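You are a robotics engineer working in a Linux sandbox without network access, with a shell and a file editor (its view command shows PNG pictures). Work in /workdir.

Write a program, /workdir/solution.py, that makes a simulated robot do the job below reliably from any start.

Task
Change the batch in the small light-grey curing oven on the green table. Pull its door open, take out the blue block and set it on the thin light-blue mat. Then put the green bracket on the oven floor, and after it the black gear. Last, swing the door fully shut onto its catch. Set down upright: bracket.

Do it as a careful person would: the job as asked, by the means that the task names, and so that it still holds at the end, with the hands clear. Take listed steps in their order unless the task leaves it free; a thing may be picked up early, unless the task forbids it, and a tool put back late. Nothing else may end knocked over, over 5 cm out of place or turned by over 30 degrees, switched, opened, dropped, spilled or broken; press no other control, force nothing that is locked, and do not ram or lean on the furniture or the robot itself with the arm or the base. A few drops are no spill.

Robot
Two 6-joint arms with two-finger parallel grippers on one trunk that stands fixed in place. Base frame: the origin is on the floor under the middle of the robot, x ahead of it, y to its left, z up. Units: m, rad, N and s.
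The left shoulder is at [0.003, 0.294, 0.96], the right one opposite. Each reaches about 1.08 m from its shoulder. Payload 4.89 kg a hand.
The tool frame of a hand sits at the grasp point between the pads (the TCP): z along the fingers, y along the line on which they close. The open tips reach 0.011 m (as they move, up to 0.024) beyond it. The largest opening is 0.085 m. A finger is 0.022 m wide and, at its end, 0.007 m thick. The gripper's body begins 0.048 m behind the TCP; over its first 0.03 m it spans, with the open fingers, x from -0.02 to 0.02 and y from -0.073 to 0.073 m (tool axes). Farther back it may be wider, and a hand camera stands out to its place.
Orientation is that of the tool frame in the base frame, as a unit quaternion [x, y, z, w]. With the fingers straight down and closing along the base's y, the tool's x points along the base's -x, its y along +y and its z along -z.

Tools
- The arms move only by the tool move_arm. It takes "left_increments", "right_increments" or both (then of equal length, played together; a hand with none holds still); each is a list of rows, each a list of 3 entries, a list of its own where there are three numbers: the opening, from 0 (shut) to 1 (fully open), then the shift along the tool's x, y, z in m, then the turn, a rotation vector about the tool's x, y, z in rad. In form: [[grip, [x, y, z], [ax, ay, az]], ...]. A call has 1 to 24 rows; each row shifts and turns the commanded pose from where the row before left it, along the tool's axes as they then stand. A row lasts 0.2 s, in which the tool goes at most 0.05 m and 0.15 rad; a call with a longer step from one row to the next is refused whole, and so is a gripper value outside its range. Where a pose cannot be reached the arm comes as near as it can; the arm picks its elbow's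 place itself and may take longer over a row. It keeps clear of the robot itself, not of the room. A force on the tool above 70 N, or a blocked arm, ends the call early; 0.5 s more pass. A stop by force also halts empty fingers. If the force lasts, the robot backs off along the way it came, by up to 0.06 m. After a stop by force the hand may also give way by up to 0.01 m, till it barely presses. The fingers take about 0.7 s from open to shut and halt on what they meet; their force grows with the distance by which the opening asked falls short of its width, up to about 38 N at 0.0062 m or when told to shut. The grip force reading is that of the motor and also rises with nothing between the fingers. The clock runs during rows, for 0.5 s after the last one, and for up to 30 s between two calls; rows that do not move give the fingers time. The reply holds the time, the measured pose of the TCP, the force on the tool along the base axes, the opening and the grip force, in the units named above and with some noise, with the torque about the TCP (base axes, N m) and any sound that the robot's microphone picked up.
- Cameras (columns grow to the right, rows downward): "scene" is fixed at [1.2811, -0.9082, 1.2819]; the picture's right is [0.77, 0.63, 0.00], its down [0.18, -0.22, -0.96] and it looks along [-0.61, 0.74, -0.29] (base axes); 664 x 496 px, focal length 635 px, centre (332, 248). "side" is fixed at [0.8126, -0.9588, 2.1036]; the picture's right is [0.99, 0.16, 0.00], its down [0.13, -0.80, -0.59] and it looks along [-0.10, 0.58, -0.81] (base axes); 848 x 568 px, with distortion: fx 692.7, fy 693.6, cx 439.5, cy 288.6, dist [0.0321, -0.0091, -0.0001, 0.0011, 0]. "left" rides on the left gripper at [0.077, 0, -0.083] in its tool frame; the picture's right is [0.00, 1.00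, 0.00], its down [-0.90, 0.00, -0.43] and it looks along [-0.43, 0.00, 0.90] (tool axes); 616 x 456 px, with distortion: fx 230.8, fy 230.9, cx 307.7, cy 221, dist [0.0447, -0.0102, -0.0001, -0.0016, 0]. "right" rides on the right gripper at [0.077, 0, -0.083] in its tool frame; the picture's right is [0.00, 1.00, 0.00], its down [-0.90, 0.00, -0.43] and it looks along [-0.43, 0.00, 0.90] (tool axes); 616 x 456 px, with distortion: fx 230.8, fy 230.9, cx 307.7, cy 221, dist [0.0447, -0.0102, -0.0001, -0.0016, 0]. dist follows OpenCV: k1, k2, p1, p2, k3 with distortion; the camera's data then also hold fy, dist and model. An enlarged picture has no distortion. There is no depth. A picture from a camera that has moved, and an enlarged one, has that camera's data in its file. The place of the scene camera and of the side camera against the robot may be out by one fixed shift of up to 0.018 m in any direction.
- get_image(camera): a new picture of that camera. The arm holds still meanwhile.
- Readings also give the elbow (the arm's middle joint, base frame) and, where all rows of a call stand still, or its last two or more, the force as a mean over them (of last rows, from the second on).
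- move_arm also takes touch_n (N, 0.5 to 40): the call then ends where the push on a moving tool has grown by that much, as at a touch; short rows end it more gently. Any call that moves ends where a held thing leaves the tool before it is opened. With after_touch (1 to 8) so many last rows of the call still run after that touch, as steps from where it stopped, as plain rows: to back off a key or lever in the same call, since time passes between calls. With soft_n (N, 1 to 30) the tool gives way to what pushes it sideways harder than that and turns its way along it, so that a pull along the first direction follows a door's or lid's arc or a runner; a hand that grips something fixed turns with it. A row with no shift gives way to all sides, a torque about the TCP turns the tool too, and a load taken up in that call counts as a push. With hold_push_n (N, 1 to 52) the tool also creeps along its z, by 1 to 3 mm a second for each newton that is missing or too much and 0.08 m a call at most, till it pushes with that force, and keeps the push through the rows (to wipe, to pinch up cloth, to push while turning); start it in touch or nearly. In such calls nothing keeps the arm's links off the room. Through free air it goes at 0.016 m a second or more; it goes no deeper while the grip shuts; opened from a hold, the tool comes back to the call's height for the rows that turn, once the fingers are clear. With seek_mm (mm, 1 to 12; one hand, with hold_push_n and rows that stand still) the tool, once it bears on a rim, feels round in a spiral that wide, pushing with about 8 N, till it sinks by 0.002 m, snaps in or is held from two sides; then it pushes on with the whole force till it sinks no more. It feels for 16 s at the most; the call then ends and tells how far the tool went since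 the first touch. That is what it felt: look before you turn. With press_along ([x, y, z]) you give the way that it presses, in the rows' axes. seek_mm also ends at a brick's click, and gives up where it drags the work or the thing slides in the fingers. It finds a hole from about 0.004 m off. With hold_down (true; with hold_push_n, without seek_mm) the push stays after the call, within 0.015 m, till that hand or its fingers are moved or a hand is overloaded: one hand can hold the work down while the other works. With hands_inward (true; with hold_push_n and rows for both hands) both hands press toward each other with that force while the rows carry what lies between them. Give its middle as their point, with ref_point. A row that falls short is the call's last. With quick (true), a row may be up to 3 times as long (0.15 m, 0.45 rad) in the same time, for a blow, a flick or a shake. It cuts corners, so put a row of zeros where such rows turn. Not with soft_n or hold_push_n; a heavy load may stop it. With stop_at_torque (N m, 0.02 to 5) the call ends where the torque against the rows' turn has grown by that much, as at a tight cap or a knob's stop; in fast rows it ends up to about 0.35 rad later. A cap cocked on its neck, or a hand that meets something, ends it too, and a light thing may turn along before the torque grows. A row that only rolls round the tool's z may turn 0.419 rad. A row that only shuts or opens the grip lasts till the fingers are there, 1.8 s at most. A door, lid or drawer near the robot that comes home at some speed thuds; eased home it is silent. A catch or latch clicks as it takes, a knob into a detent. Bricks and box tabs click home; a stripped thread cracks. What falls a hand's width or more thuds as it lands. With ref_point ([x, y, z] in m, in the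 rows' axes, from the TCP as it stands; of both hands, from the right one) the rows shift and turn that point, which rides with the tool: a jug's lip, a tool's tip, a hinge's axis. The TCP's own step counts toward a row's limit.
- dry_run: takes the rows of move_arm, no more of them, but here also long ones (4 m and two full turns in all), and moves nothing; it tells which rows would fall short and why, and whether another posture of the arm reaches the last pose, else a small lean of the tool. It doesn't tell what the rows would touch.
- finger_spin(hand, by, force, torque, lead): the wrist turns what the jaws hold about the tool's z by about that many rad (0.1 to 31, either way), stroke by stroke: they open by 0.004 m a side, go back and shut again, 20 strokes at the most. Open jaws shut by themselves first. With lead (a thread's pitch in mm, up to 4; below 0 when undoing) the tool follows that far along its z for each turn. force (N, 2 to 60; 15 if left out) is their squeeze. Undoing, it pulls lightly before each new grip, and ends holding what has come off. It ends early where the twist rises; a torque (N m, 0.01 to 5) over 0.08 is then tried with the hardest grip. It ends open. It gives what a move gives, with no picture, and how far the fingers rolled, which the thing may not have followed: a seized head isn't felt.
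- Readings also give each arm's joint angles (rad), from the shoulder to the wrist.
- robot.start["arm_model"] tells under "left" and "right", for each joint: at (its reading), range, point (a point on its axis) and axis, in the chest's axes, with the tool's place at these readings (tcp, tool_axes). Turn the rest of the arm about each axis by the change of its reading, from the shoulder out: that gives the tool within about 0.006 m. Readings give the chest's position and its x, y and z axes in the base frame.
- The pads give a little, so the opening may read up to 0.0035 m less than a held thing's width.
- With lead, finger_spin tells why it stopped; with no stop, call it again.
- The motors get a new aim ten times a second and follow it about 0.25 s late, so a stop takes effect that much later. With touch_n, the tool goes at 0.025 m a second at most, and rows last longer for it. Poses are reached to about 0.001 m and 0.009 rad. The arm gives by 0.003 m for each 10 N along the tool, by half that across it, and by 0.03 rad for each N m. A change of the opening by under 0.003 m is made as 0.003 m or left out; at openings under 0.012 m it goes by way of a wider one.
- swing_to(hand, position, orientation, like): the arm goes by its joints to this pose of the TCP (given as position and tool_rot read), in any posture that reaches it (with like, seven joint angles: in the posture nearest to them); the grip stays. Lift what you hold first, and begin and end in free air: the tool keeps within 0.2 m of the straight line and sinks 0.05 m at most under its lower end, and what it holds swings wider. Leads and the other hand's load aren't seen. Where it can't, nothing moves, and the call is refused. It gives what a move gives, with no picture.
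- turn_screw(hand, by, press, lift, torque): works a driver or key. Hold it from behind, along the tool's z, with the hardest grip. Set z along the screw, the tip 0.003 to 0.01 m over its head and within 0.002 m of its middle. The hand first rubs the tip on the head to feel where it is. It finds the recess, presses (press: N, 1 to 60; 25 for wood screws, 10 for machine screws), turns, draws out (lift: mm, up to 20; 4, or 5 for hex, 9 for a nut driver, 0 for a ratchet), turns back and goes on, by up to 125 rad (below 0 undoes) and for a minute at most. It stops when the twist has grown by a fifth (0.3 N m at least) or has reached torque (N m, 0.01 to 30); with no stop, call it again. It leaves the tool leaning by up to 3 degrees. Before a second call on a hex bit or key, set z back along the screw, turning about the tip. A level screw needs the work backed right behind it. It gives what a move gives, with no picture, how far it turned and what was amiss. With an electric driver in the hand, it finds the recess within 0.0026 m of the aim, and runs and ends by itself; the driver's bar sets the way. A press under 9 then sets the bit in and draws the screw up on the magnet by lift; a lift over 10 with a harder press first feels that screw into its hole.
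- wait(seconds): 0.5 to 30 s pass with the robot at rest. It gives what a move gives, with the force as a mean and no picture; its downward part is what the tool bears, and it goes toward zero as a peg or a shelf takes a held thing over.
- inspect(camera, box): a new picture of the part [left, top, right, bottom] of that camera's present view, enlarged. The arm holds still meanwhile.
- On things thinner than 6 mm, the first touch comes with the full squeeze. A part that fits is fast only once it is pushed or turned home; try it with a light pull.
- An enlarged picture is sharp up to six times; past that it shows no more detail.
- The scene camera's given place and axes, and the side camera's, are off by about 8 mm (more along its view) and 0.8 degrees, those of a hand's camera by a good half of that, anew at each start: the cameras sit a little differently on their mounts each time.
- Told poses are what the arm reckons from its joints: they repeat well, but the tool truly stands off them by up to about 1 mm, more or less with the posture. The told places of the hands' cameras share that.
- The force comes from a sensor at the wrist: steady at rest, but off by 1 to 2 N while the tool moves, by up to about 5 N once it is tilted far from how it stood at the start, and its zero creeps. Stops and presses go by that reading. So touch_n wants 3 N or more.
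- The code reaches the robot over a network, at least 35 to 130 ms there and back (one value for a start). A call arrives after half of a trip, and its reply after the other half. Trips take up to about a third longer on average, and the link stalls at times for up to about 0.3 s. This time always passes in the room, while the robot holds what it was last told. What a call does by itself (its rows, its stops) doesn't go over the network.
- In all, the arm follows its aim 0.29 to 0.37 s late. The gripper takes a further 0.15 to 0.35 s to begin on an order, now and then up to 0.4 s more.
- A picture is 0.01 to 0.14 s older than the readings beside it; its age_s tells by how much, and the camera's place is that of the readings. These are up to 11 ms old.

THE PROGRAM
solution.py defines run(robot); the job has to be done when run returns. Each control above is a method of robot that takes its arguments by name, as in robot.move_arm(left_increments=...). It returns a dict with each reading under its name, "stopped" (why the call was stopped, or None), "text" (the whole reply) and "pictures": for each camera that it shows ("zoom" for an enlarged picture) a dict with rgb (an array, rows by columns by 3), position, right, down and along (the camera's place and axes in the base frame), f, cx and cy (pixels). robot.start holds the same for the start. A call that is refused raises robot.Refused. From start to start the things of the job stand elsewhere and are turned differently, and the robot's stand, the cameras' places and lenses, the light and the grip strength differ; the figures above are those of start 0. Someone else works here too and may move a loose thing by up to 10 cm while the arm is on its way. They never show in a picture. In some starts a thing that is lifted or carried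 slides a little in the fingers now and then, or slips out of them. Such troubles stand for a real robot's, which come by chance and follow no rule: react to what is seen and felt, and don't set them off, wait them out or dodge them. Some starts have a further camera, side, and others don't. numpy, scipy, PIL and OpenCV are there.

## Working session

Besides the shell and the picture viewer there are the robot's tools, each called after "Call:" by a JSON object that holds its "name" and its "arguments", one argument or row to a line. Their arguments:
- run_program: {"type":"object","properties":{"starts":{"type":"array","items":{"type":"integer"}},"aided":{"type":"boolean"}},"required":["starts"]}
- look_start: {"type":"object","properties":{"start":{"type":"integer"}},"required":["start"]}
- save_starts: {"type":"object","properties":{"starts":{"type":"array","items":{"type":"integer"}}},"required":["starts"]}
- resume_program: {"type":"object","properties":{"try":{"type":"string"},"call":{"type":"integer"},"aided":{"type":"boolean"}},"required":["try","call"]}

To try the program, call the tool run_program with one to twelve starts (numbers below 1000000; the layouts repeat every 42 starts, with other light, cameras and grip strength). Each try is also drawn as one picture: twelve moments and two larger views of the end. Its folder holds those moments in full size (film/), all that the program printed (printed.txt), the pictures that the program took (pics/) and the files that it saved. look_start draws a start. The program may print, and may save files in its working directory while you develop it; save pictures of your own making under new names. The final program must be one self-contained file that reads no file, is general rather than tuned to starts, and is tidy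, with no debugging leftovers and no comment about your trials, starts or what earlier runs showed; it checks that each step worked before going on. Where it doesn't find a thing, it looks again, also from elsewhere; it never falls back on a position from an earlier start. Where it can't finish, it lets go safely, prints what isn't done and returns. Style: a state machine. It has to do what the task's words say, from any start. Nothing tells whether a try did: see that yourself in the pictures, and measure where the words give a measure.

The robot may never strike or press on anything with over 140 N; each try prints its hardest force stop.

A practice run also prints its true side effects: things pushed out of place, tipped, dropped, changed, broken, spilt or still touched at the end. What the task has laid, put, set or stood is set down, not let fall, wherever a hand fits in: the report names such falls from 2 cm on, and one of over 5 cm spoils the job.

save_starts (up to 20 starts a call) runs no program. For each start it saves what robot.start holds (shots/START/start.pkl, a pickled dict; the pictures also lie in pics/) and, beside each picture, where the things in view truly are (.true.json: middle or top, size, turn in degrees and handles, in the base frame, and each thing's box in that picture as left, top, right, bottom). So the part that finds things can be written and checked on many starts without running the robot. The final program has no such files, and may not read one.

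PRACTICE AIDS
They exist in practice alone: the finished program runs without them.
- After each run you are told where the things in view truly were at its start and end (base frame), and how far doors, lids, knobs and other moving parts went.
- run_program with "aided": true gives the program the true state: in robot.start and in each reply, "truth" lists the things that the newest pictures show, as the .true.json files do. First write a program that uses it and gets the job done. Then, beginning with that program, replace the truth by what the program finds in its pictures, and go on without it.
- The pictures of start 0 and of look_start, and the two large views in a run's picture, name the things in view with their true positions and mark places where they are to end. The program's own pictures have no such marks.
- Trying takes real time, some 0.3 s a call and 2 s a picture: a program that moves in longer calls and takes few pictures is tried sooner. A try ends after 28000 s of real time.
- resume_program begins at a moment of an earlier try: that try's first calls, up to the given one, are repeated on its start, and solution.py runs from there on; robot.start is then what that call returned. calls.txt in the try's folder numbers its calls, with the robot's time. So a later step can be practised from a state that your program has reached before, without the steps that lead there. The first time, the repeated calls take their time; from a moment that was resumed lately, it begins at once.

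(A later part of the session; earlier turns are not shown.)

View /workdir/dev/m1.png

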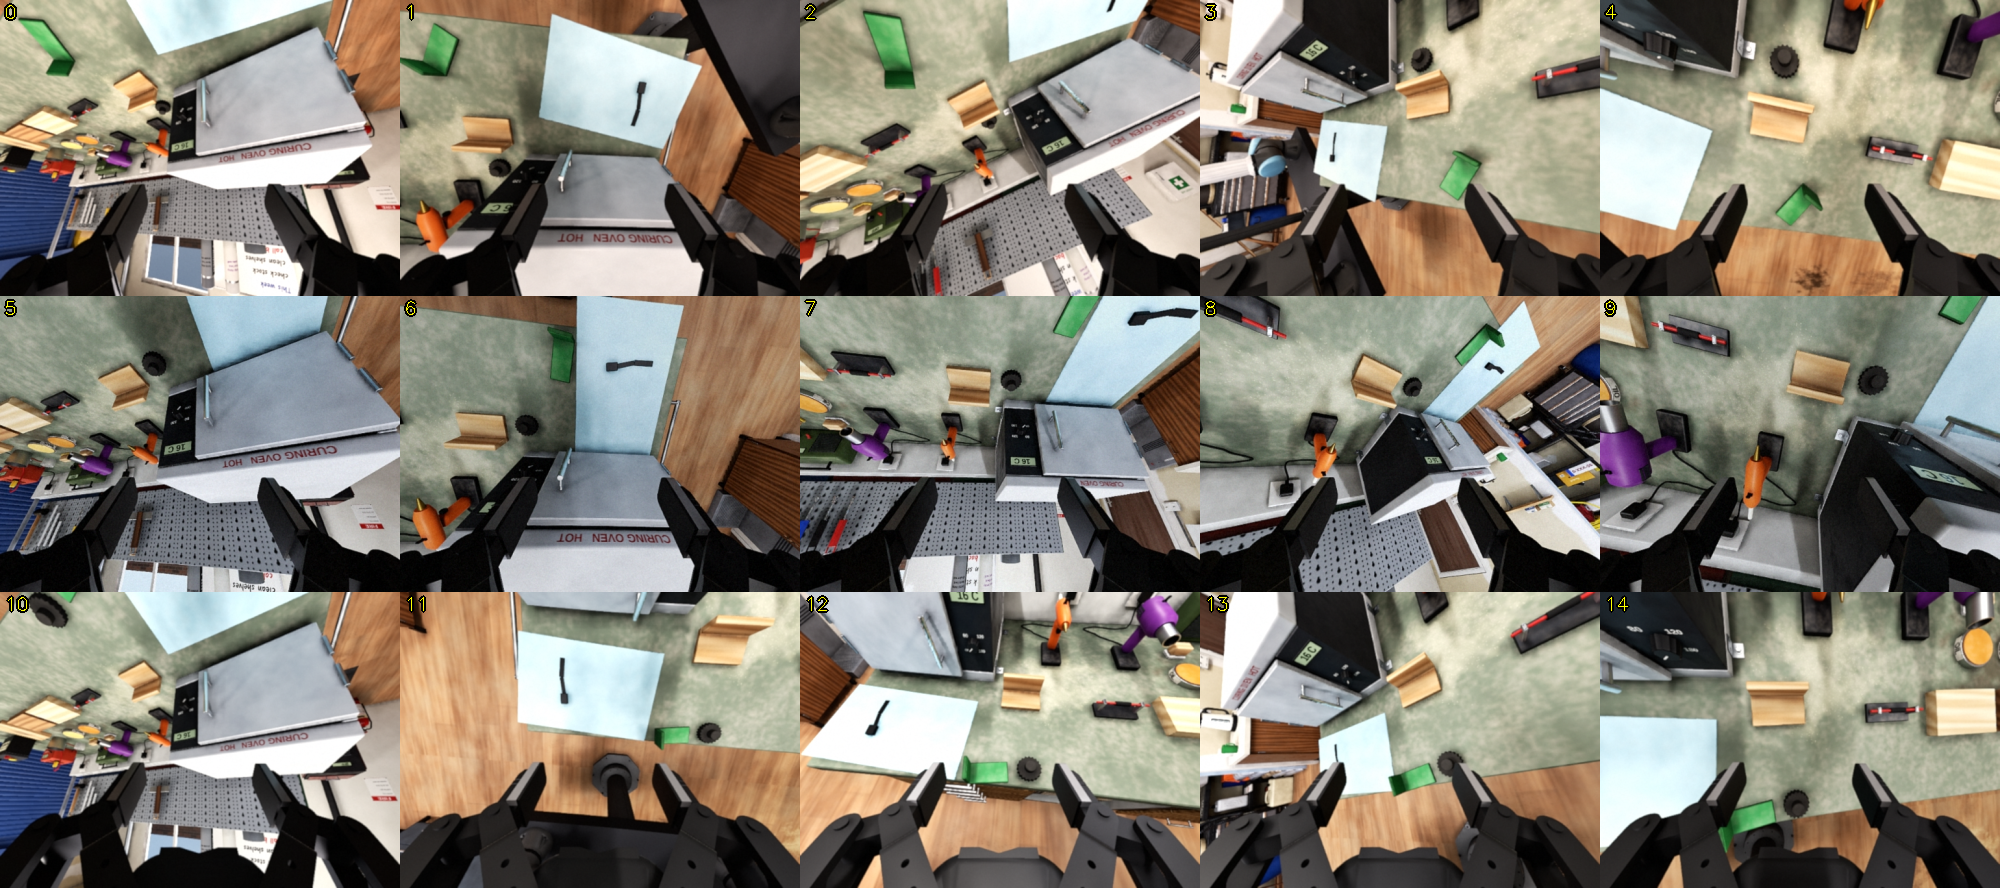

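View /workdir/dev/m2.png

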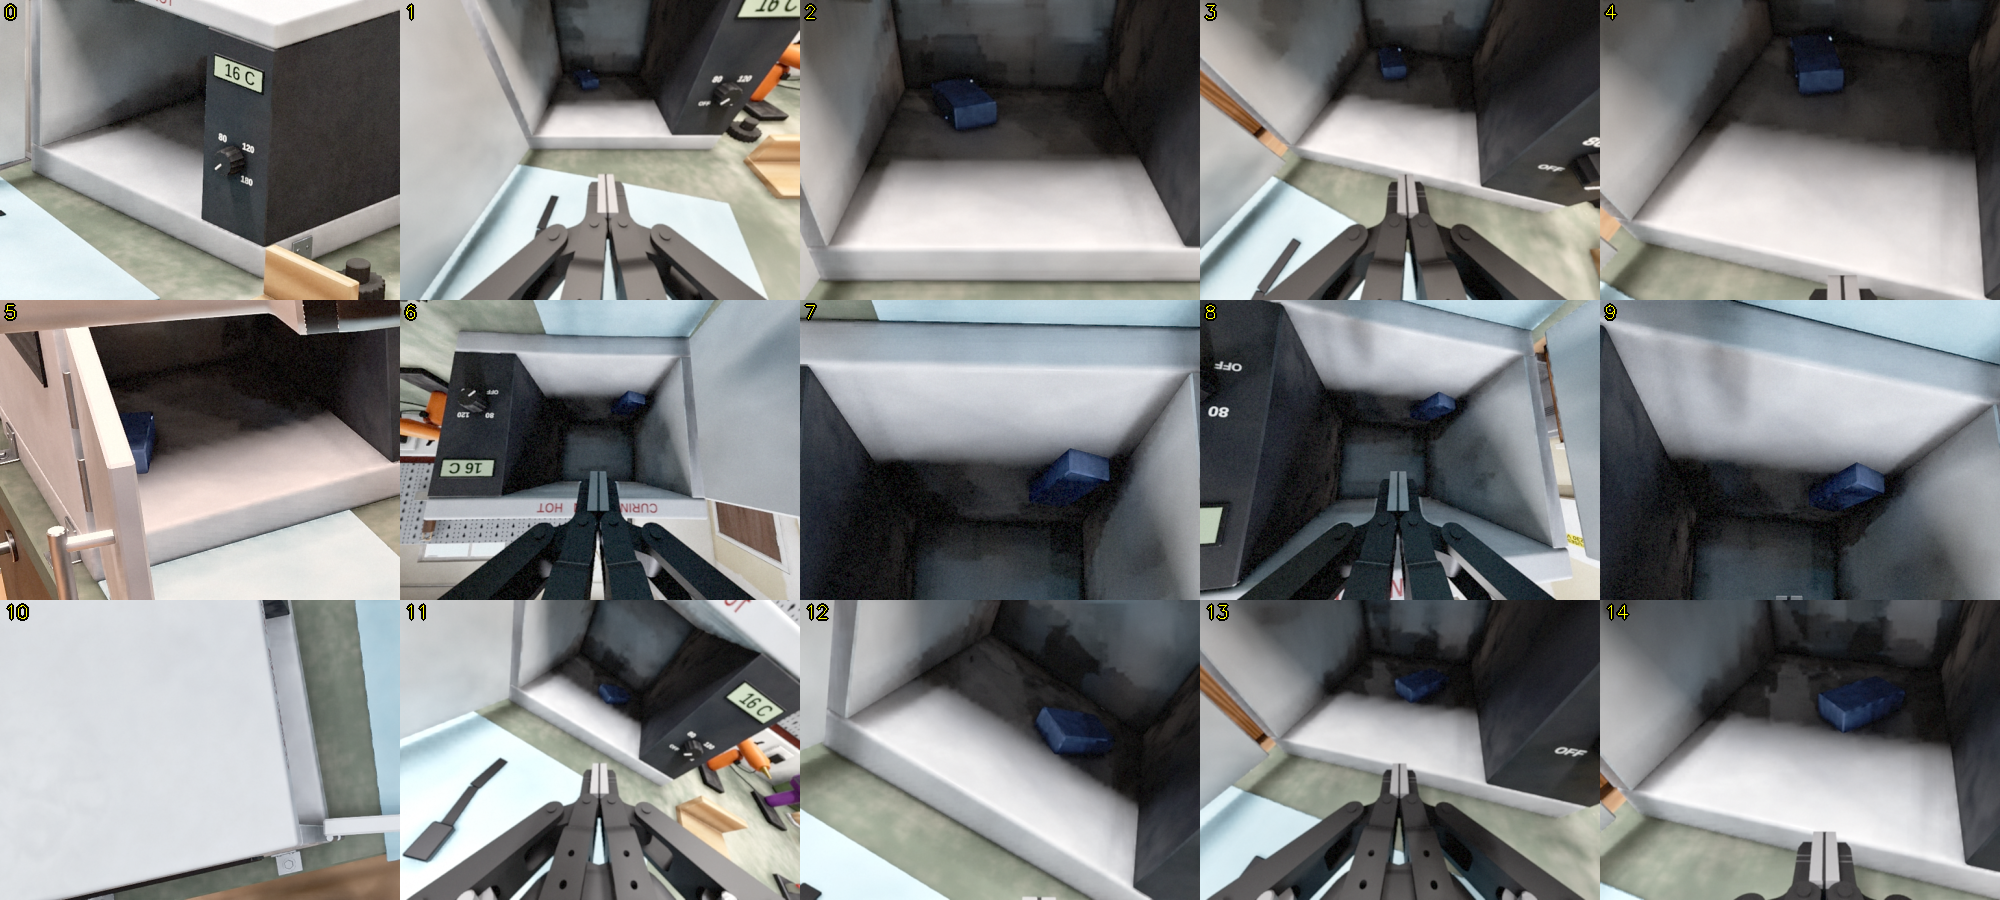

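```bash
cd /workdir; ls; ls src dev runs; wc -l src/*.py dev/*.py; cat src/a_base.py src/b_arm.py
```

```text
__pycache__
dev
pics
runs
shots
solution.py
src
start0
dev:
_all.py
_e.py
blocks.py
build.sh
cams.pkl
dbg.py
exp1.py
exp2.py
exp3.py
exp4.py
exp5.py
exph.py
fake.py
feas.py
lib.py
m1.png
m2.png
measure.py
mont.py
src_old
summ.py
summ2.py
t1.py
t10.py
t2.py
t3.py
t4.py
t5.py
t6.py
t7.py
t8.out
t8.py
t9.py

runs:
004_start2
005_start2
006_start2
007_start2
010_start2
011_start2
012_start16
012_start19
012_start26
012_start7
013_start7

src:
a_base.py
b_arm.py
c_world.py
d_motion.py
e_oven.py
f_things.py
h_plans.py
   163 src/a_base.py
   129 src/b_arm.py
   222 src/c_world.py
    84 src/d_motion.py
   181 src/e_oven.py
    77 src/f_things.py
   201 src/h_plans.py
  1057 dev/_all.py
    58 dev/_e.py
    12 dev/blocks.py
    42 dev/dbg.py
    55 dev/exp1.py
    21 dev/exp2.py
    26 dev/exp3.py
    62 dev/exp4.py
    14 dev/exp5.py
    32 dev/exph.py
    12 dev/fake.py
    28 dev/feas.py
    68 dev/lib.py
    98 dev/measure.py
    16 dev/mont.py
    18 dev/summ.py
    21 dev/summ2.py
    20 dev/t1.py
    12 dev/t10.py
     8 dev/t2.py
    15 dev/t3.py
     8 dev/t4.py
    28 dev/t5.py
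    11 dev/t6.py
    30 dev/t7.py
    16 dev/t8.py
    16 dev/t9.py
  2861 total
import collections
import itertools
import math

import cv2
import numpy as np
from scipy import ndimage, optimize
from scipy.spatial.transform import Rotation

rad = math.radians
UP = np.array([0.0, 0.0, 1.0])


class Trouble(Exception):
    """A step could not be carried out."""


# ---------------------------------------------------------------------------
# Poses and cameras
# ---------------------------------------------------------------------------

def pose(rot=None, pos=None):
    T = np.eye(4)
    if rot is not None:
        T[:3, :3] = rot
    if pos is not None:
        T[:3, 3] = pos
    return T


def rot_z(angle):
    c, s = math.cos(angle), math.sin(angle)
    return np.array([[c, -s, 0.0], [s, c, 0.0], [0.0, 0.0, 1.0]])


def flat_pose(x, y, z, yaw):
    return pose(rot_z(yaw), (x, y, z))


def yaw_of(T):
    return math.atan2(T[1, 0], T[0, 0])


def apply(T, points):
    return np.asarray(points, float) @ T[:3, :3].T + T[:3, 3]


def shifted(T, step):
    """The pose, or each of the poses, moved by a step given in the base frame."""
    T = np.array(T)
    T[..., :3, 3] += step
    return T


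def backed(T, distance):
    """The tool pose drawn back along its fingers."""
    return shifted(T, -distance * T[:3, 2])


def nudged(T, twist):
    """The pose moved by a shift and a rotation vector in its own axes."""
    return T @ pose(Rotation.from_rotvec(twist[3:]).as_matrix(), twist[:3])


def wrap(angle):
    return (angle + np.pi) % (2 * np.pi) - np.pi


def tool_axes(heading, pitch, roll=0.0):
    """Tool axes for fingers that point along `heading`, `pitch` below level.

    With roll 0 the jaws close level and the camera is on top; with roll pi it is underneath.
    """
    ch, sh, cp, sp = math.cos(heading), math.sin(heading), math.cos(pitch), math.sin(pitch)
    level = np.array([[sp * ch, sh, cp * ch], [sp * sh, -ch, cp * sh], [cp, 0.0, -sp]])
    return level @ rot_z(roll)


def pose_gap(A, B):
    turn = Rotation.from_matrix(A[:3, :3].T @ B[:3, :3]).magnitude()
    return float(np.linalg.norm(A[:3, 3] - B[:3, 3])), float(turn)


def between(A, B, step=0.01, turn=0.05):
    """Poses on the straight way from A (left out) to B."""
    far, angle = pose_gap(A, B)
    n = max(1, math.ceil(far / step), math.ceil(angle / turn))
    vec = Rotation.from_matrix(A[:3, :3].T @ B[:3, :3]).as_rotvec()
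    t = np.arange(1, n + 1)[:, None] / n
    out = np.tile(np.eye(4), (n, 1, 1))
    out[:, :3, :3] = A[:3, :3] @ Rotation.from_rotvec(t * vec).as_matrix()
    out[:, :3, 3] = A[:3, 3] + t * (B[:3, 3] - A[:3, 3])
    return out


def through(corners, step=0.025, turn=0.12):
    """Poses on the straight ways from each corner to the next, the first corner included."""
    return np.vstack([corners[0][None]] + [between(a, b, step, turn) for a, b in zip(corners, corners[1:])])


class View:
    """A picture with the place and lens of its camera."""

    def __init__(self, picture, camera):
        self.camera = camera
        self.rgb = np.ascontiguousarray(picture["rgb"], np.uint8)
        axes = np.column_stack([picture["right"], picture["down"], picture["along"]])
        self.told = pose(Rotation.from_matrix(axes).as_matrix(), picture["position"])
        self.T = self.told
        self.f = np.array([picture["f"], picture.get("fy", picture["f"])], float)
        self.c = np.array([picture["cx"], picture["cy"]], float) - 0.5
        self.dist = np.array(picture.get("dist", np.zeros(5)), float)
        self.size = np.array(self.rgb.shape[1::-1])
        self.in_front = []

    def _distorted(self, x, y):
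        k1, k2, p1, p2, k3 = self.dist
        r2 = np.minimum(x * x + y * y, 3.5)
        gain = 1 + r2 * (k1 + r2 * (k2 + r2 * k3))
        return (x * gain + 2 * p1 * x * y + p2 * (r2 + 2 * x * x),
                y * gain + p1 * (r2 + 2 * y * y) + 2 * p2 * x * y)

    def project(self, points, T=None):
        """Pixels of points in the base frame; those behind the camera land far outside."""
        T = self.T if T is None else T
        p = (np.asarray(points) - T[:3, 3]) @ T[:3, :3]
        depth = np.maximum(p[..., 2], 1e-3)
        x, y = np.clip(p[..., 0] / depth, -9, 9), np.clip(p[..., 1] / depth, -9, 9)
        if self.dist.any():
            x, y = self._distorted(x, y)
        x = np.where(p[..., 2] > 0.01, x, 99.0)
        return np.stack([x, y], -1) * self.f + self.c

    def rays(self, pixels):
        seen = (np.asarray(pixels, float) - self.c) / self.f
        xy = seen.copy()
        for _ in range(8 if self.dist.any() else 0):
            xy += seen - np.stack(self._distorted(xy[..., 0], xy[..., 1]), -1)
        return np.concatenate([xy, np.ones_like(xy[..., :1])], -1) @ self.T[:3, :3].T

    def on_level(self, pixels, z):
        """The points at height z that the pixels show."""
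        d = self.rays(pixels)
        reach = (z - self.T[2, 3]) / np.minimum(d[..., 2:], -1e-3)
        return self.T[:3, 3] + d * reach

    def inside(self, pixels, margin=0.0):
        return ((pixels >= margin) & (pixels <= self.size - 1 - margin)).all(-1)

    def grey(self):
        return cv2.cvtColor(self.rgb, cv2.COLOR_RGB2GRAY).astype(np.float32)

    def unblocked(self):
        """1 where none of the balls `in_front` (the robot) covers the picture, else 0."""
        mask = np.ones(self.rgb.shape[:2], np.float32)
        for middles, radii in self.in_front:
            depths = (middles - self.T[:3, 3]) @ self.T[:3, 2]
            for pixel, radius, depth in zip(self.project(middles), radii, depths):
                if depth > 1.2 * radius and self.inside(pixel, -300):
                    cv2.circle(mask, pixel.round().astype(int).tolist(), int(1.1 * self.f[0] * radius / depth + 2), 0.0, -1)
        return mask


# ---------------------------------------------------------------------------
# Arm kinematics and shape
# ---------------------------------------------------------------------------

UPPER_ARM, FOREARM, WRIST_LINK, HAND_LENGTH = 0.425, 0.392, 0.1, 0.242
SHOULDER_SIDE, ELBOW_SIDE, WRIST_SIDE = 0.138, 0.007, 0.134
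MAX_OPENING = 0.085
HAND_CAMERA = np.array([0.077, 0.0, -0.083])
JOINT_LOW = np.array([-2.90, -1.55, 0.20, -1.08, 0.25, -3.02])
JOINT_HIGH = np.array([2.90, 1.85, 2.75, 4.68, 2.80, 3.02])


def ball_row(a, b, radius, spacing=0.8):
    """Balls (x, y, z, r) that fill a capsule."""
    a, b = np.array(a, float), np.array(b, float)
    n = max(1, math.ceil(np.linalg.norm(b - a) / (radius * spacing)))
    return np.column_stack([np.linspace(a, b, n + 1), np.full(n + 1, radius)])


def tip_reach(opening):
    """How far the fingertips stand out beyond the TCP."""
    return math.sqrt(0.0575 ** 2 - (opening / 2 - 0.0057) ** 2) - 0.033


def finger_balls(opening):
    """The two pads and their backs in the tool frame."""
    tip, half = tip_reach(opening), opening / 2
    rows = []
    for side in (-1, 1):
        for x in (-0.0075, 0.0075):
            y = side * (half + 0.004)
            rows.append(ball_row((x, y, tip - 0.0035), (x, y, tip - 0.0335), 0.0045, 1.7))
        rows.append(ball_row((0, side * (half + 0.007), tip - 0.025), (0, side * (half + 0.012), tip - 0.05), 0.012, 1.1))
    return np.vstack(rows)


def hand_balls(opening):
    """The gripper's linkage, body and camera in the tool frame."""
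    tip, half = tip_reach(opening), opening / 2
    rows = [ball_row((0, 0, -0.095), (0, 0, -0.135), 0.042, 0.5),
            [(0.08, 0, -0.09, 0.026), (0.056, 0, -0.104, 0.016)]]
    for side in (-1, 1):
        knuckle = side * (0.052 + 0.22 * half)
        rows.append(np.linspace((0, side * (half + 0.019), tip - 0.052, 0.014), (0, knuckle, -0.077, 0.015), 4))
        rows.append(np.linspace((0, side * (half + 0.004), tip - 0.05, 0.019), (0, side * 0.03, -0.08, 0.025), 3))
    return np.vstack(rows)


class Arm:
    """Kinematics of one arm. The left arm is the mirror image of the right one."""

    SHOULDER = np.vstack([ball_row((0, -0.01, 0), (0, 0.155, 0), 0.064), ball_row((0, 0, -0.1), (0, 0, 0.025), 0.064)])
    UPPER = np.vstack([ball_row((0, SHOULDER_SIDE, 0.06), (0, SHOULDER_SIDE, 0.38), 0.054),
                       ball_row((0, 0.015, UPPER_ARM), (0, 0.155, UPPER_ARM), 0.064)])
    FORE = np.vstack([ball_row((0, ELBOW_SIDE, 0.07), (0, ELBOW_SIDE, 0.36), 0.043),
                      ball_row((0, -0.03, FOREARM), (0, 0.1, FOREARM), 0.045)])
    WRIST = ball_row((-0.028, WRIST_SIDE, 0), (0.07, WRIST_SIDE, 0), 0.044, 0.6)
    FLANGE = ball_row((0, 0, -HAND_LENGTH - 0.032), (0, 0, -0.16), 0.045, 0.6)

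    def __init__(self, side, start):
        self.side = side
        self.mirror = np.array([1.0, -1.0 if side == "left" else 1.0, 1.0])
        self.base = np.add(start["chest position"], start["arm_model"][side]["point"][0])

    def _mirrored(self, R):
        return R * self.mirror[:, None] * self.mirror

    @staticmethod
    def _links(q):
        """Axes and origins of shoulder, upper arm, forearm, wrist and tool, unmirrored."""
        zero = np.zeros(len(q))
        ahead = np.stack([np.cos(q[:, 0]), np.sin(q[:, 0]), zero], -1)
        across = np.stack([-ahead[:, 1], ahead[:, 0], zero], -1)

        def leaning(angle):
            c, s = np.cos(angle)[:, None], np.sin(angle)[:, None]
            return np.stack([c * ahead - s * UP, across, s * ahead + c * UP], -1)

        upper, fore, wrist = leaning(q[:, 1]), leaning(q[:, 1] + q[:, 2]), leaning(q[:, 1] + q[:, 2] - q[:, 3])
        elbow = UPPER_ARM * upper[:, :, 2]
        wrist_at = elbow + FOREARM * fore[:, :, 2]
        z = across * np.cos(q[:, 4:5]) - wrist[:, :, 2] * np.sin(q[:, 4:5])
        x = -wrist[:, :, 0] * np.cos(q[:, 5:6]) - np.cross(z, wrist[:, :, 0]) * np.sin(q[:, 5:6])
        tcp = wrist_at + WRIST_SIDE * across + WRIST_LINK * wrist[:, :, 0] + HAND_LENGTH * z
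        origin = np.zeros_like(ahead)
        return ((leaning(zero), origin), (upper, origin), (fore, elbow), (wrist, wrist_at),
                (np.stack([x, np.cross(z, x), z], -1), tcp))

    def forward(self, q):
        R, p = self._links(np.atleast_2d(q))[-1]
        T = np.tile(np.eye(4), (len(p), 1, 1))
        T[:, :3, :3], T[:, :3, 3] = self._mirrored(R), p * self.mirror + self.base
        return T if np.ndim(q) == 2 else T[0]

    def inverse(self, T):
        """Joint angles (elbow up, wrist as at the start) for tool poses, and which of them can be had."""
        T = np.asarray(T).reshape(-1, 4, 4)
        R = self._mirrored(T[:, :3, :3])
        x, z = R[:, :, 0], R[:, :, 2]
        centre = (T[:, :3, 3] - self.base) * self.mirror - HAND_LENGTH * z
        radius = np.maximum(np.hypot(centre[:, 0], centre[:, 1]), WRIST_SIDE)
        q0 = wrap(np.arctan2(centre[:, 1], centre[:, 0]) - np.arcsin(WRIST_SIDE / radius))
        ahead = np.stack([np.cos(q0), np.sin(q0), 0 * q0], -1)
        q4 = np.arccos(np.clip(z[:, 1] * ahead[:, 0] - z[:, 0] * ahead[:, 1], -1, 1))
        lean = np.arctan2(-(z * ahead).sum(-1), -z[:, 2])
        link = np.cos(lean)[:, None] * ahead - np.sin(lean)[:, None] * UP
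        q5 = np.arctan2(-(x * np.cross(z, link)).sum(-1), -(x * link).sum(-1))
        wrist = centre - WRIST_LINK * link
        out, up = (wrist * ahead).sum(-1), wrist[:, 2]
        q2 = np.arccos(np.clip((out ** 2 + up ** 2 - UPPER_ARM ** 2 - FOREARM ** 2) / (2 * UPPER_ARM * FOREARM), -1, 1))
        q1 = np.arctan2(out, up) - np.arctan2(FOREARM * np.sin(q2), UPPER_ARM + FOREARM * np.cos(q2))
        q3 = wrap(q1 + q2 - lean - 1.8) + 1.8
        q = np.stack([q0, q1, q2, q3, q4, q5], -1)
        return q, self.allowed(q)

    @staticmethod
    def allowed(q):
        """Within the joints' ranges, and with the wrist well off the shoulder's axis."""
        out = (UPPER_ARM * np.sin(q[:, 1]) + FOREARM * np.sin(q[:, 1] + q[:, 2])
               + WRIST_LINK * np.cos(q[:, 1] + q[:, 2] - q[:, 3]))
        return (q >= JOINT_LOW).all(-1) & (q <= JOINT_HIGH).all(-1) & (out > 0.1)

    def balls(self, q, tool):
        """For each link, the middles (posture, ball, 3) and the radii of its balls; `tool` rides with the hand."""
        parts = (self.SHOULDER, self.UPPER, self.FORE, self.WRIST, np.vstack([self.FLANGE, tool]) * [*self.mirror, 1])
        return [((part[:, :3] @ R.transpose(0, 2, 1) + p[:, None]) * self.mirror + self.base, part[:, 3])
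                for (R, p), part in zip(self._links(np.atleast_2d(q)), parts)]
```

```bash
cd /workdir; cat src/c_world.py src/d_motion.py
```

```text
# ---------------------------------------------------------------------------
# The things of the job. The oven's frame has its origin on the floor under the hinge,
# x along the shut door toward the handle and y into the oven.
# ---------------------------------------------------------------------------

TABLE_Z, MAT_Z, FLOOR_Z = 0.900, 0.903, 0.940
OVEN_LO, OVEN_HI = np.array([-0.004, 0.021, TABLE_Z]), np.array([0.398, 0.382, 1.199])
CAVITY_LO, CAVITY_HI = np.array([0.017, 0.021, FLOOR_Z]), np.array([0.297, 0.358, 1.170])
DOOR_LO, DOOR_HI = np.array([-0.003, 0.003, 0.930]), np.array([0.298, 0.019, 1.168])
HANDLE = np.array([0.256, -0.032, 1.049])
HANDLE_RADIUS, HANDLE_HALF = 0.006, 0.063
DIAL = ((0.33, -0.002, 1.01), (0.37, 0.021, 1.05))
BENCH = ((-0.14, -0.36, 0.0), (2.4, 0.6, TABLE_Z + 0.002))
BACK_WALL = ((-0.1, 0.41, 0.0), (2.4, 0.9, 2.2))
ROBOT_BODY = [((-0.13, -0.56, 0.74), (0.17, 0.56, 0.80)), ((-0.085, -0.03, 0.8), (-0.02, 0.03, 1.75)),
              ((-0.12, -0.09, 1.62), (0.08, 0.09, 1.85))]


def oven_walls():
    (x0, y0, z0), (x1, y1, z1) = OVEN_LO, OVEN_HI
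    (a0, _, c0), (a1, b1, c1) = CAVITY_LO, CAVITY_HI
    return [((x0, y0, z0), (x1, y1, c0)), ((x0, y0, c1), (x1, y1, z1)), ((x0, y0, z0), (a0, y1, z1)),
            ((a1, y0, z0), (x1, y1, z1)), ((x0, b1, z0), (x1, y1, z1))]


def door_pose(oven, angle):
    return oven @ pose(rot_z(-angle))


def door_boxes(with_handle=True):
    boxes = [(DOOR_LO, DOOR_HI)]
    if with_handle:
        boxes.append((HANDLE - (HANDLE_RADIUS, HANDLE_RADIUS, HANDLE_HALF), HANDLE + (HANDLE_RADIUS, 0.032, HANDLE_HALF)))
    return boxes


def hidden(eye, points, boxes):
    """Which points lie behind one of the boxes, seen from the eye."""
    ray = points - eye
    ray = np.where(np.abs(ray) < 1e-9, 1e-9, ray)
    covered = np.zeros(ray.shape[:-1], bool)
    for lo, hi in boxes:
        a, b = (lo - eye) / ray, (hi - eye) / ray
        enter, leave = np.minimum(a, b).max(-1), np.maximum(a, b).min(-1)
        covered |= (enter < leave) & (enter < 1) & (leave > 0)
    return covered


# ---------------------------------------------------------------------------
# Obstacles and the free space between them
# ---------------------------------------------------------------------------

GOOD_GAP, LEAST_GAP = 0.02, 0.006


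class Boxes:
    """Boxes, given by two corners, that stand square to one frame; round ones are upright cylinders.

    Fingertips and loads may come much nearer to touchable ones than the rest of the arm may.
    """

    def __init__(self, T, corners, touchable=False, is_round=False):
        corners = np.array(corners, np.float32).reshape(-1, 2, 3)
        self.rot, self.pos = T[:3, :3].astype(np.float32), T[:3, 3].astype(np.float32)
        self.middle, self.half = corners.mean(1), (corners[:, 1] - corners[:, 0]) / 2
        self.touchable, self.is_round = touchable, is_round

    def distance(self, points):
        x, y, z = np.moveaxis((points.astype(np.float32) - self.pos) @ self.rot, -1, 0).copy()
        if self.is_round:
            x, y = np.hypot(x, y), np.zeros_like(y)
        nearest = np.full(x.shape, 9.0, np.float32)
        for middle, half in zip(self.middle, self.half):
            a, b, c = (np.maximum(np.abs(p - m) - h, 0) for p, m, h in zip((x, y, z), middle, half))
            np.minimum(nearest, a * a + b * b + c * c, out=nearest)
        return np.sqrt(nearest)


class Balls:
    """An obstacle made of balls."""

    touchable = False

    def __init__(self, middles, radii):
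        self.middles, self.radii = middles.astype(np.float32), radii.astype(np.float32)

    def distance(self, points):
        p = points.astype(np.float32)
        square = (p * p).sum(-1)[..., None] - 2 * p @ self.middles.T + (self.middles ** 2).sum(-1)
        return (np.sqrt(np.maximum(square, 0)) - self.radii).min(-1)


class Clutter:
    """Whatever else stands on the table, from a map of heights over the cells of the oven's frame."""

    touchable = False
    CELL = 0.01
    X, Y = np.arange(-0.10, 1.0, CELL), np.arange(-0.40, 0.40, CELL)
    Z = TABLE_Z + np.arange(0.5, 32) * CELL

    def __init__(self, oven, heights):
        self.to_oven = np.linalg.inv(oven)
        solid = self.Z - TABLE_Z < heights[..., None]
        self.field = (ndimage.distance_transform_edt(~solid) - 0.5).astype(np.float32) * self.CELL

    @classmethod
    def cells(cls):
        return np.stack(np.meshgrid(cls.X, cls.Y, indexing="ij"), -1)

    def distance(self, points):
        index = (apply(self.to_oven, points) - (self.X[0], self.Y[0], self.Z[0])) / self.CELL
        within = np.clip(index, 0, np.array(self.field.shape) - 1)
        near = ndimage.map_coordinates(self.field, np.moveaxis(within, -1, 0), order=1)
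        beyond = np.linalg.norm(index - within, axis=-1) * self.CELL
        return np.where(beyond > 0.02, np.hypot(np.maximum(near, 0), beyond), near)


def gap_between(a, b):
    """For each posture, the least gap between two sets of balls."""
    (A, ra), (B, rb) = a, b
    square = (A * A).sum(-1)[:, :, None] - 2 * A @ B.transpose(0, 2, 1) + (B * B).sum(-1)[:, None]
    return (np.sqrt(np.maximum(square, 0)) - ra[:, None] - rb).min((1, 2))


def gap_to(obstacles, middles, radii, delicate):
    """The least gap of each set of balls; the last `delicate` balls may come near touchable things."""
    least = np.full(len(middles), 9.0)
    for obstacle in obstacles:
        gap = obstacle.distance(middles) - radii
        if obstacle.touchable:
            gap[:, -delicate:] *= 5
        least = np.minimum(least, gap.min(1))
    return least


class Space:
    """Tells how clear of its surroundings an arm is, and finds ways through them."""

    def __init__(self, arm, obstacles, opening):
        self.arm, self.obstacles = arm, obstacles
        self.tool = np.vstack([hand_balls(opening), finger_balls(opening)])
        self.tips = len(finger_balls(opening))

    def gaps(self, q):
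        """The least gap for each posture."""
        shoulder, upper, fore, wrist, tool = self.arm.balls(q, self.tool)
        middles, radii = (np.concatenate([part[k] for part in (upper, fore, wrist, tool)], 1 - k) for k in (0, 1))
        hand = (tool[0][:, -len(self.tool)::3], tool[1][-len(self.tool)::3])
        trunk = (np.concatenate([shoulder[0], upper[0][:, ::2]], 1), np.concatenate([shoulder[1], upper[1][::2]]))
        ends = (np.concatenate([wrist[0], tool[0][:, :-self.tips:2], fore[0][:, -4:]], 1),
                np.concatenate([wrist[1], tool[1][:-self.tips:2], fore[1][-4:]]))
        own = np.minimum(gap_between(ends, trunk), gap_between(hand, fore)) - 0.005
        return np.minimum(gap_to(self.obstacles, middles, radii, self.tips), own)

    def rate(self, poses):
        """The least gap for each tool pose; -1 for those out of reach."""
        q, ok = self.arm.inverse(poses)
        gaps = np.full(len(q), -1.0)
        if ok.any():
            gaps[ok] = self.gaps(q[ok])
        return gaps

    def rate_way(self, poses):
        """The least gap along a row of poses; -1 where the arm can't follow it."""
        q, ok = self.arm.inverse(np.array(poses))
        if not ok.all() or np.abs(np.diff(q, axis=0)).max(initial=0) > 0.8:
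            return -1.0
        return float(self.gaps(q).min())

    def route(self, start, goal, margin=0.03, rounds=1500):
        """Corners of a free way through joint space, or None."""
        weight = np.array([0.7, 0.7, 0.5, 0.3, 0.3, 0.1])
        ends = np.array([start, goal])
        end_gap = self.gaps(ends) - 0.003
        rng = np.random.default_rng(0)

        def length(a, b):
            return np.linalg.norm((a - b) * weight, axis=-1)

        def free_part(a, b):
            q = np.linspace(a, b, 2 + int(length(a, b) / 0.015))[1:]
            away = length(q[:, None], ends)
            need = np.minimum(margin, (end_gap + 0.12 * away).min(1))
            good = (self.arm.allowed(q) | (away[:, 0] < 0.05)) & (self.gaps(q) >= need)
            return q[:np.argmin(np.append(good, False))], good.all()

        def branch(tree, k):
            nodes, parents = tree
            return [] if k < 0 else branch(tree, parents[k]) + [nodes[k]]

        def grow(tree, aim, limit):
            nodes, parents = tree
            k = int(np.argmin(length(np.array(nodes), aim)))
            part = min(1.0, limit / max(length(nodes[k], aim), 1e-9))
            q, whole = free_part(nodes[k], nodes[k] + part * (aim - nodes[k]))
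            if len(q) == 0:
                return None, False
            nodes.append(q[-1] if whole else q[len(q) // 2])
            parents.append(k)
            return nodes[-1], whole and part == 1.0

        if free_part(start, goal)[1]:
            return ends
        trees = [([start], [-1]), ([goal], [-1])]
        low, high = np.maximum(ends.min(0) - 1.0, JOINT_LOW), np.minimum(ends.max(0) + 1.0, JOINT_HIGH)
        for k in range(rounds):
            new, _ = grow(trees[k % 2], rng.uniform(low, high), 0.25)
            if new is not None and grow(trees[1 - k % 2], new, 9.0)[1]:
                way = branch(trees[0], len(trees[0][0]) - 1) + branch(trees[1], len(trees[1][0]) - 1)[-2::-1]
                break
        else:
            return None
        for _ in range(80):
            if len(way) < 3:
                break
            i, j = np.sort(rng.choice(len(way) - 1, 2, replace=False))
            a, b = (way[k] + rng.random() * (way[k + 1] - way[k]) for k in (i, j))
            if free_part(a, b)[1]:
                way = way[:i + 1] + [a, b] + way[j + 1:]
        return np.array(way)


# ---------------------------------------------------------------------------
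# Moving a hand
# ---------------------------------------------------------------------------

class Hand:
    """One arm with its gripper; turns poses into the rows of move_arm."""

    def __init__(self, robot, side):
        self.robot, self.side = robot, side
        self.arm = Arm(side, robot.start)
        self.reading = robot.start
        self.aim = self.measured()
        self.opening = MAX_OPENING
        self.heard_click = False

    def read(self, name):
        return np.array(self.reading[f"{self.side}_{name}"], float)

    def measured(self):
        return pose(Rotation.from_quat(self.read("tool_rot")).as_matrix(), self.read("position"))

    def joints(self):
        return np.delete(self.read("joint angles"), 2)

    def width(self):
        return float(self.read("grip_width"))

    def force(self):
        return self.read("ft_force")

    def balls(self, padding):
        tool = np.vstack([hand_balls(self.width()), finger_balls(self.width())])
        parts = self.arm.balls(self.joints(), tool)
        return np.vstack([middles[0] for middles, _ in parts]), np.concatenate([radii for _, radii in parts]) + padding

    def feel(self, poses, **options):
        """Goes through the poses, one a row. Returns why it was stopped, or None."""
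        grip = float(np.clip(self.opening / MAX_OPENING, 0, 1))
        for first in range(0, len(poses), 24):
            rows, before = [], self.aim
            for T in poses[first:first + 24]:
                step = np.linalg.inv(before) @ T
                rows.append([grip, step[:3, 3].tolist(), Rotation.from_matrix(step[:3, :3]).as_rotvec().tolist()])
                before = T
            self.reading = self.robot.move_arm(**{f"{self.side}_increments": rows}, **options)
            self.aim = before
            self.heard_click |= "click" in self.reading["text"]
            debug_move(self, len(rows), options)  # DBG
            why = self.reading["stopped"] or next((name for name in self.reading if "out of reach" in name), None)
            if why or "hold_push_n" in options:
                self.aim = self.measured()
            if why:
                return why
        return None

    def follow(self, poses, **options):
        why = self.feel(poses, **options)
        if why:
            raise Trouble(why)

    def line(self, *corners, step=0.03, **options):
        self.follow(through([self.aim, *corners], step)[1:], **options)

    def travel(self, way):
        """Follows the corners of a way through joint space."""
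        fine = np.vstack([np.linspace(a, b, 2 + int(np.abs(b - a).max() / 0.01))[1:] for a, b in zip(way, way[1:])])
        path = self.arm.forward(fine)
        turns = Rotation.from_matrix(path[:-1, :3, :3].transpose(0, 2, 1) @ path[1:, :3, :3]).magnitude()
        shifts = np.linalg.norm(np.diff(path[:, :3, 3], axis=0), axis=1)
        cost = np.max([turns / 0.135, shifts / 0.045, np.abs(np.diff(fine, axis=0)).max(1, initial=0) / 0.2], 0)
        progress = np.append(0, np.cumsum(cost))
        marks = np.linspace(0, progress[-1], math.ceil(progress[-1]) + 1)[1:]
        q = np.column_stack([np.interp(marks, progress, column) for column in fine.T])
        self.follow(through([self.aim, *self.arm.forward(np.vstack([q[:-1], way[-1:]]))], 0.049, 0.145)[1:])

    def grip(self, opening):
        if opening != self.opening:
            self.opening = opening
            self.follow([self.aim])

    def rest(self):
        self.reading = self.robot.wait(seconds=0.5)
```

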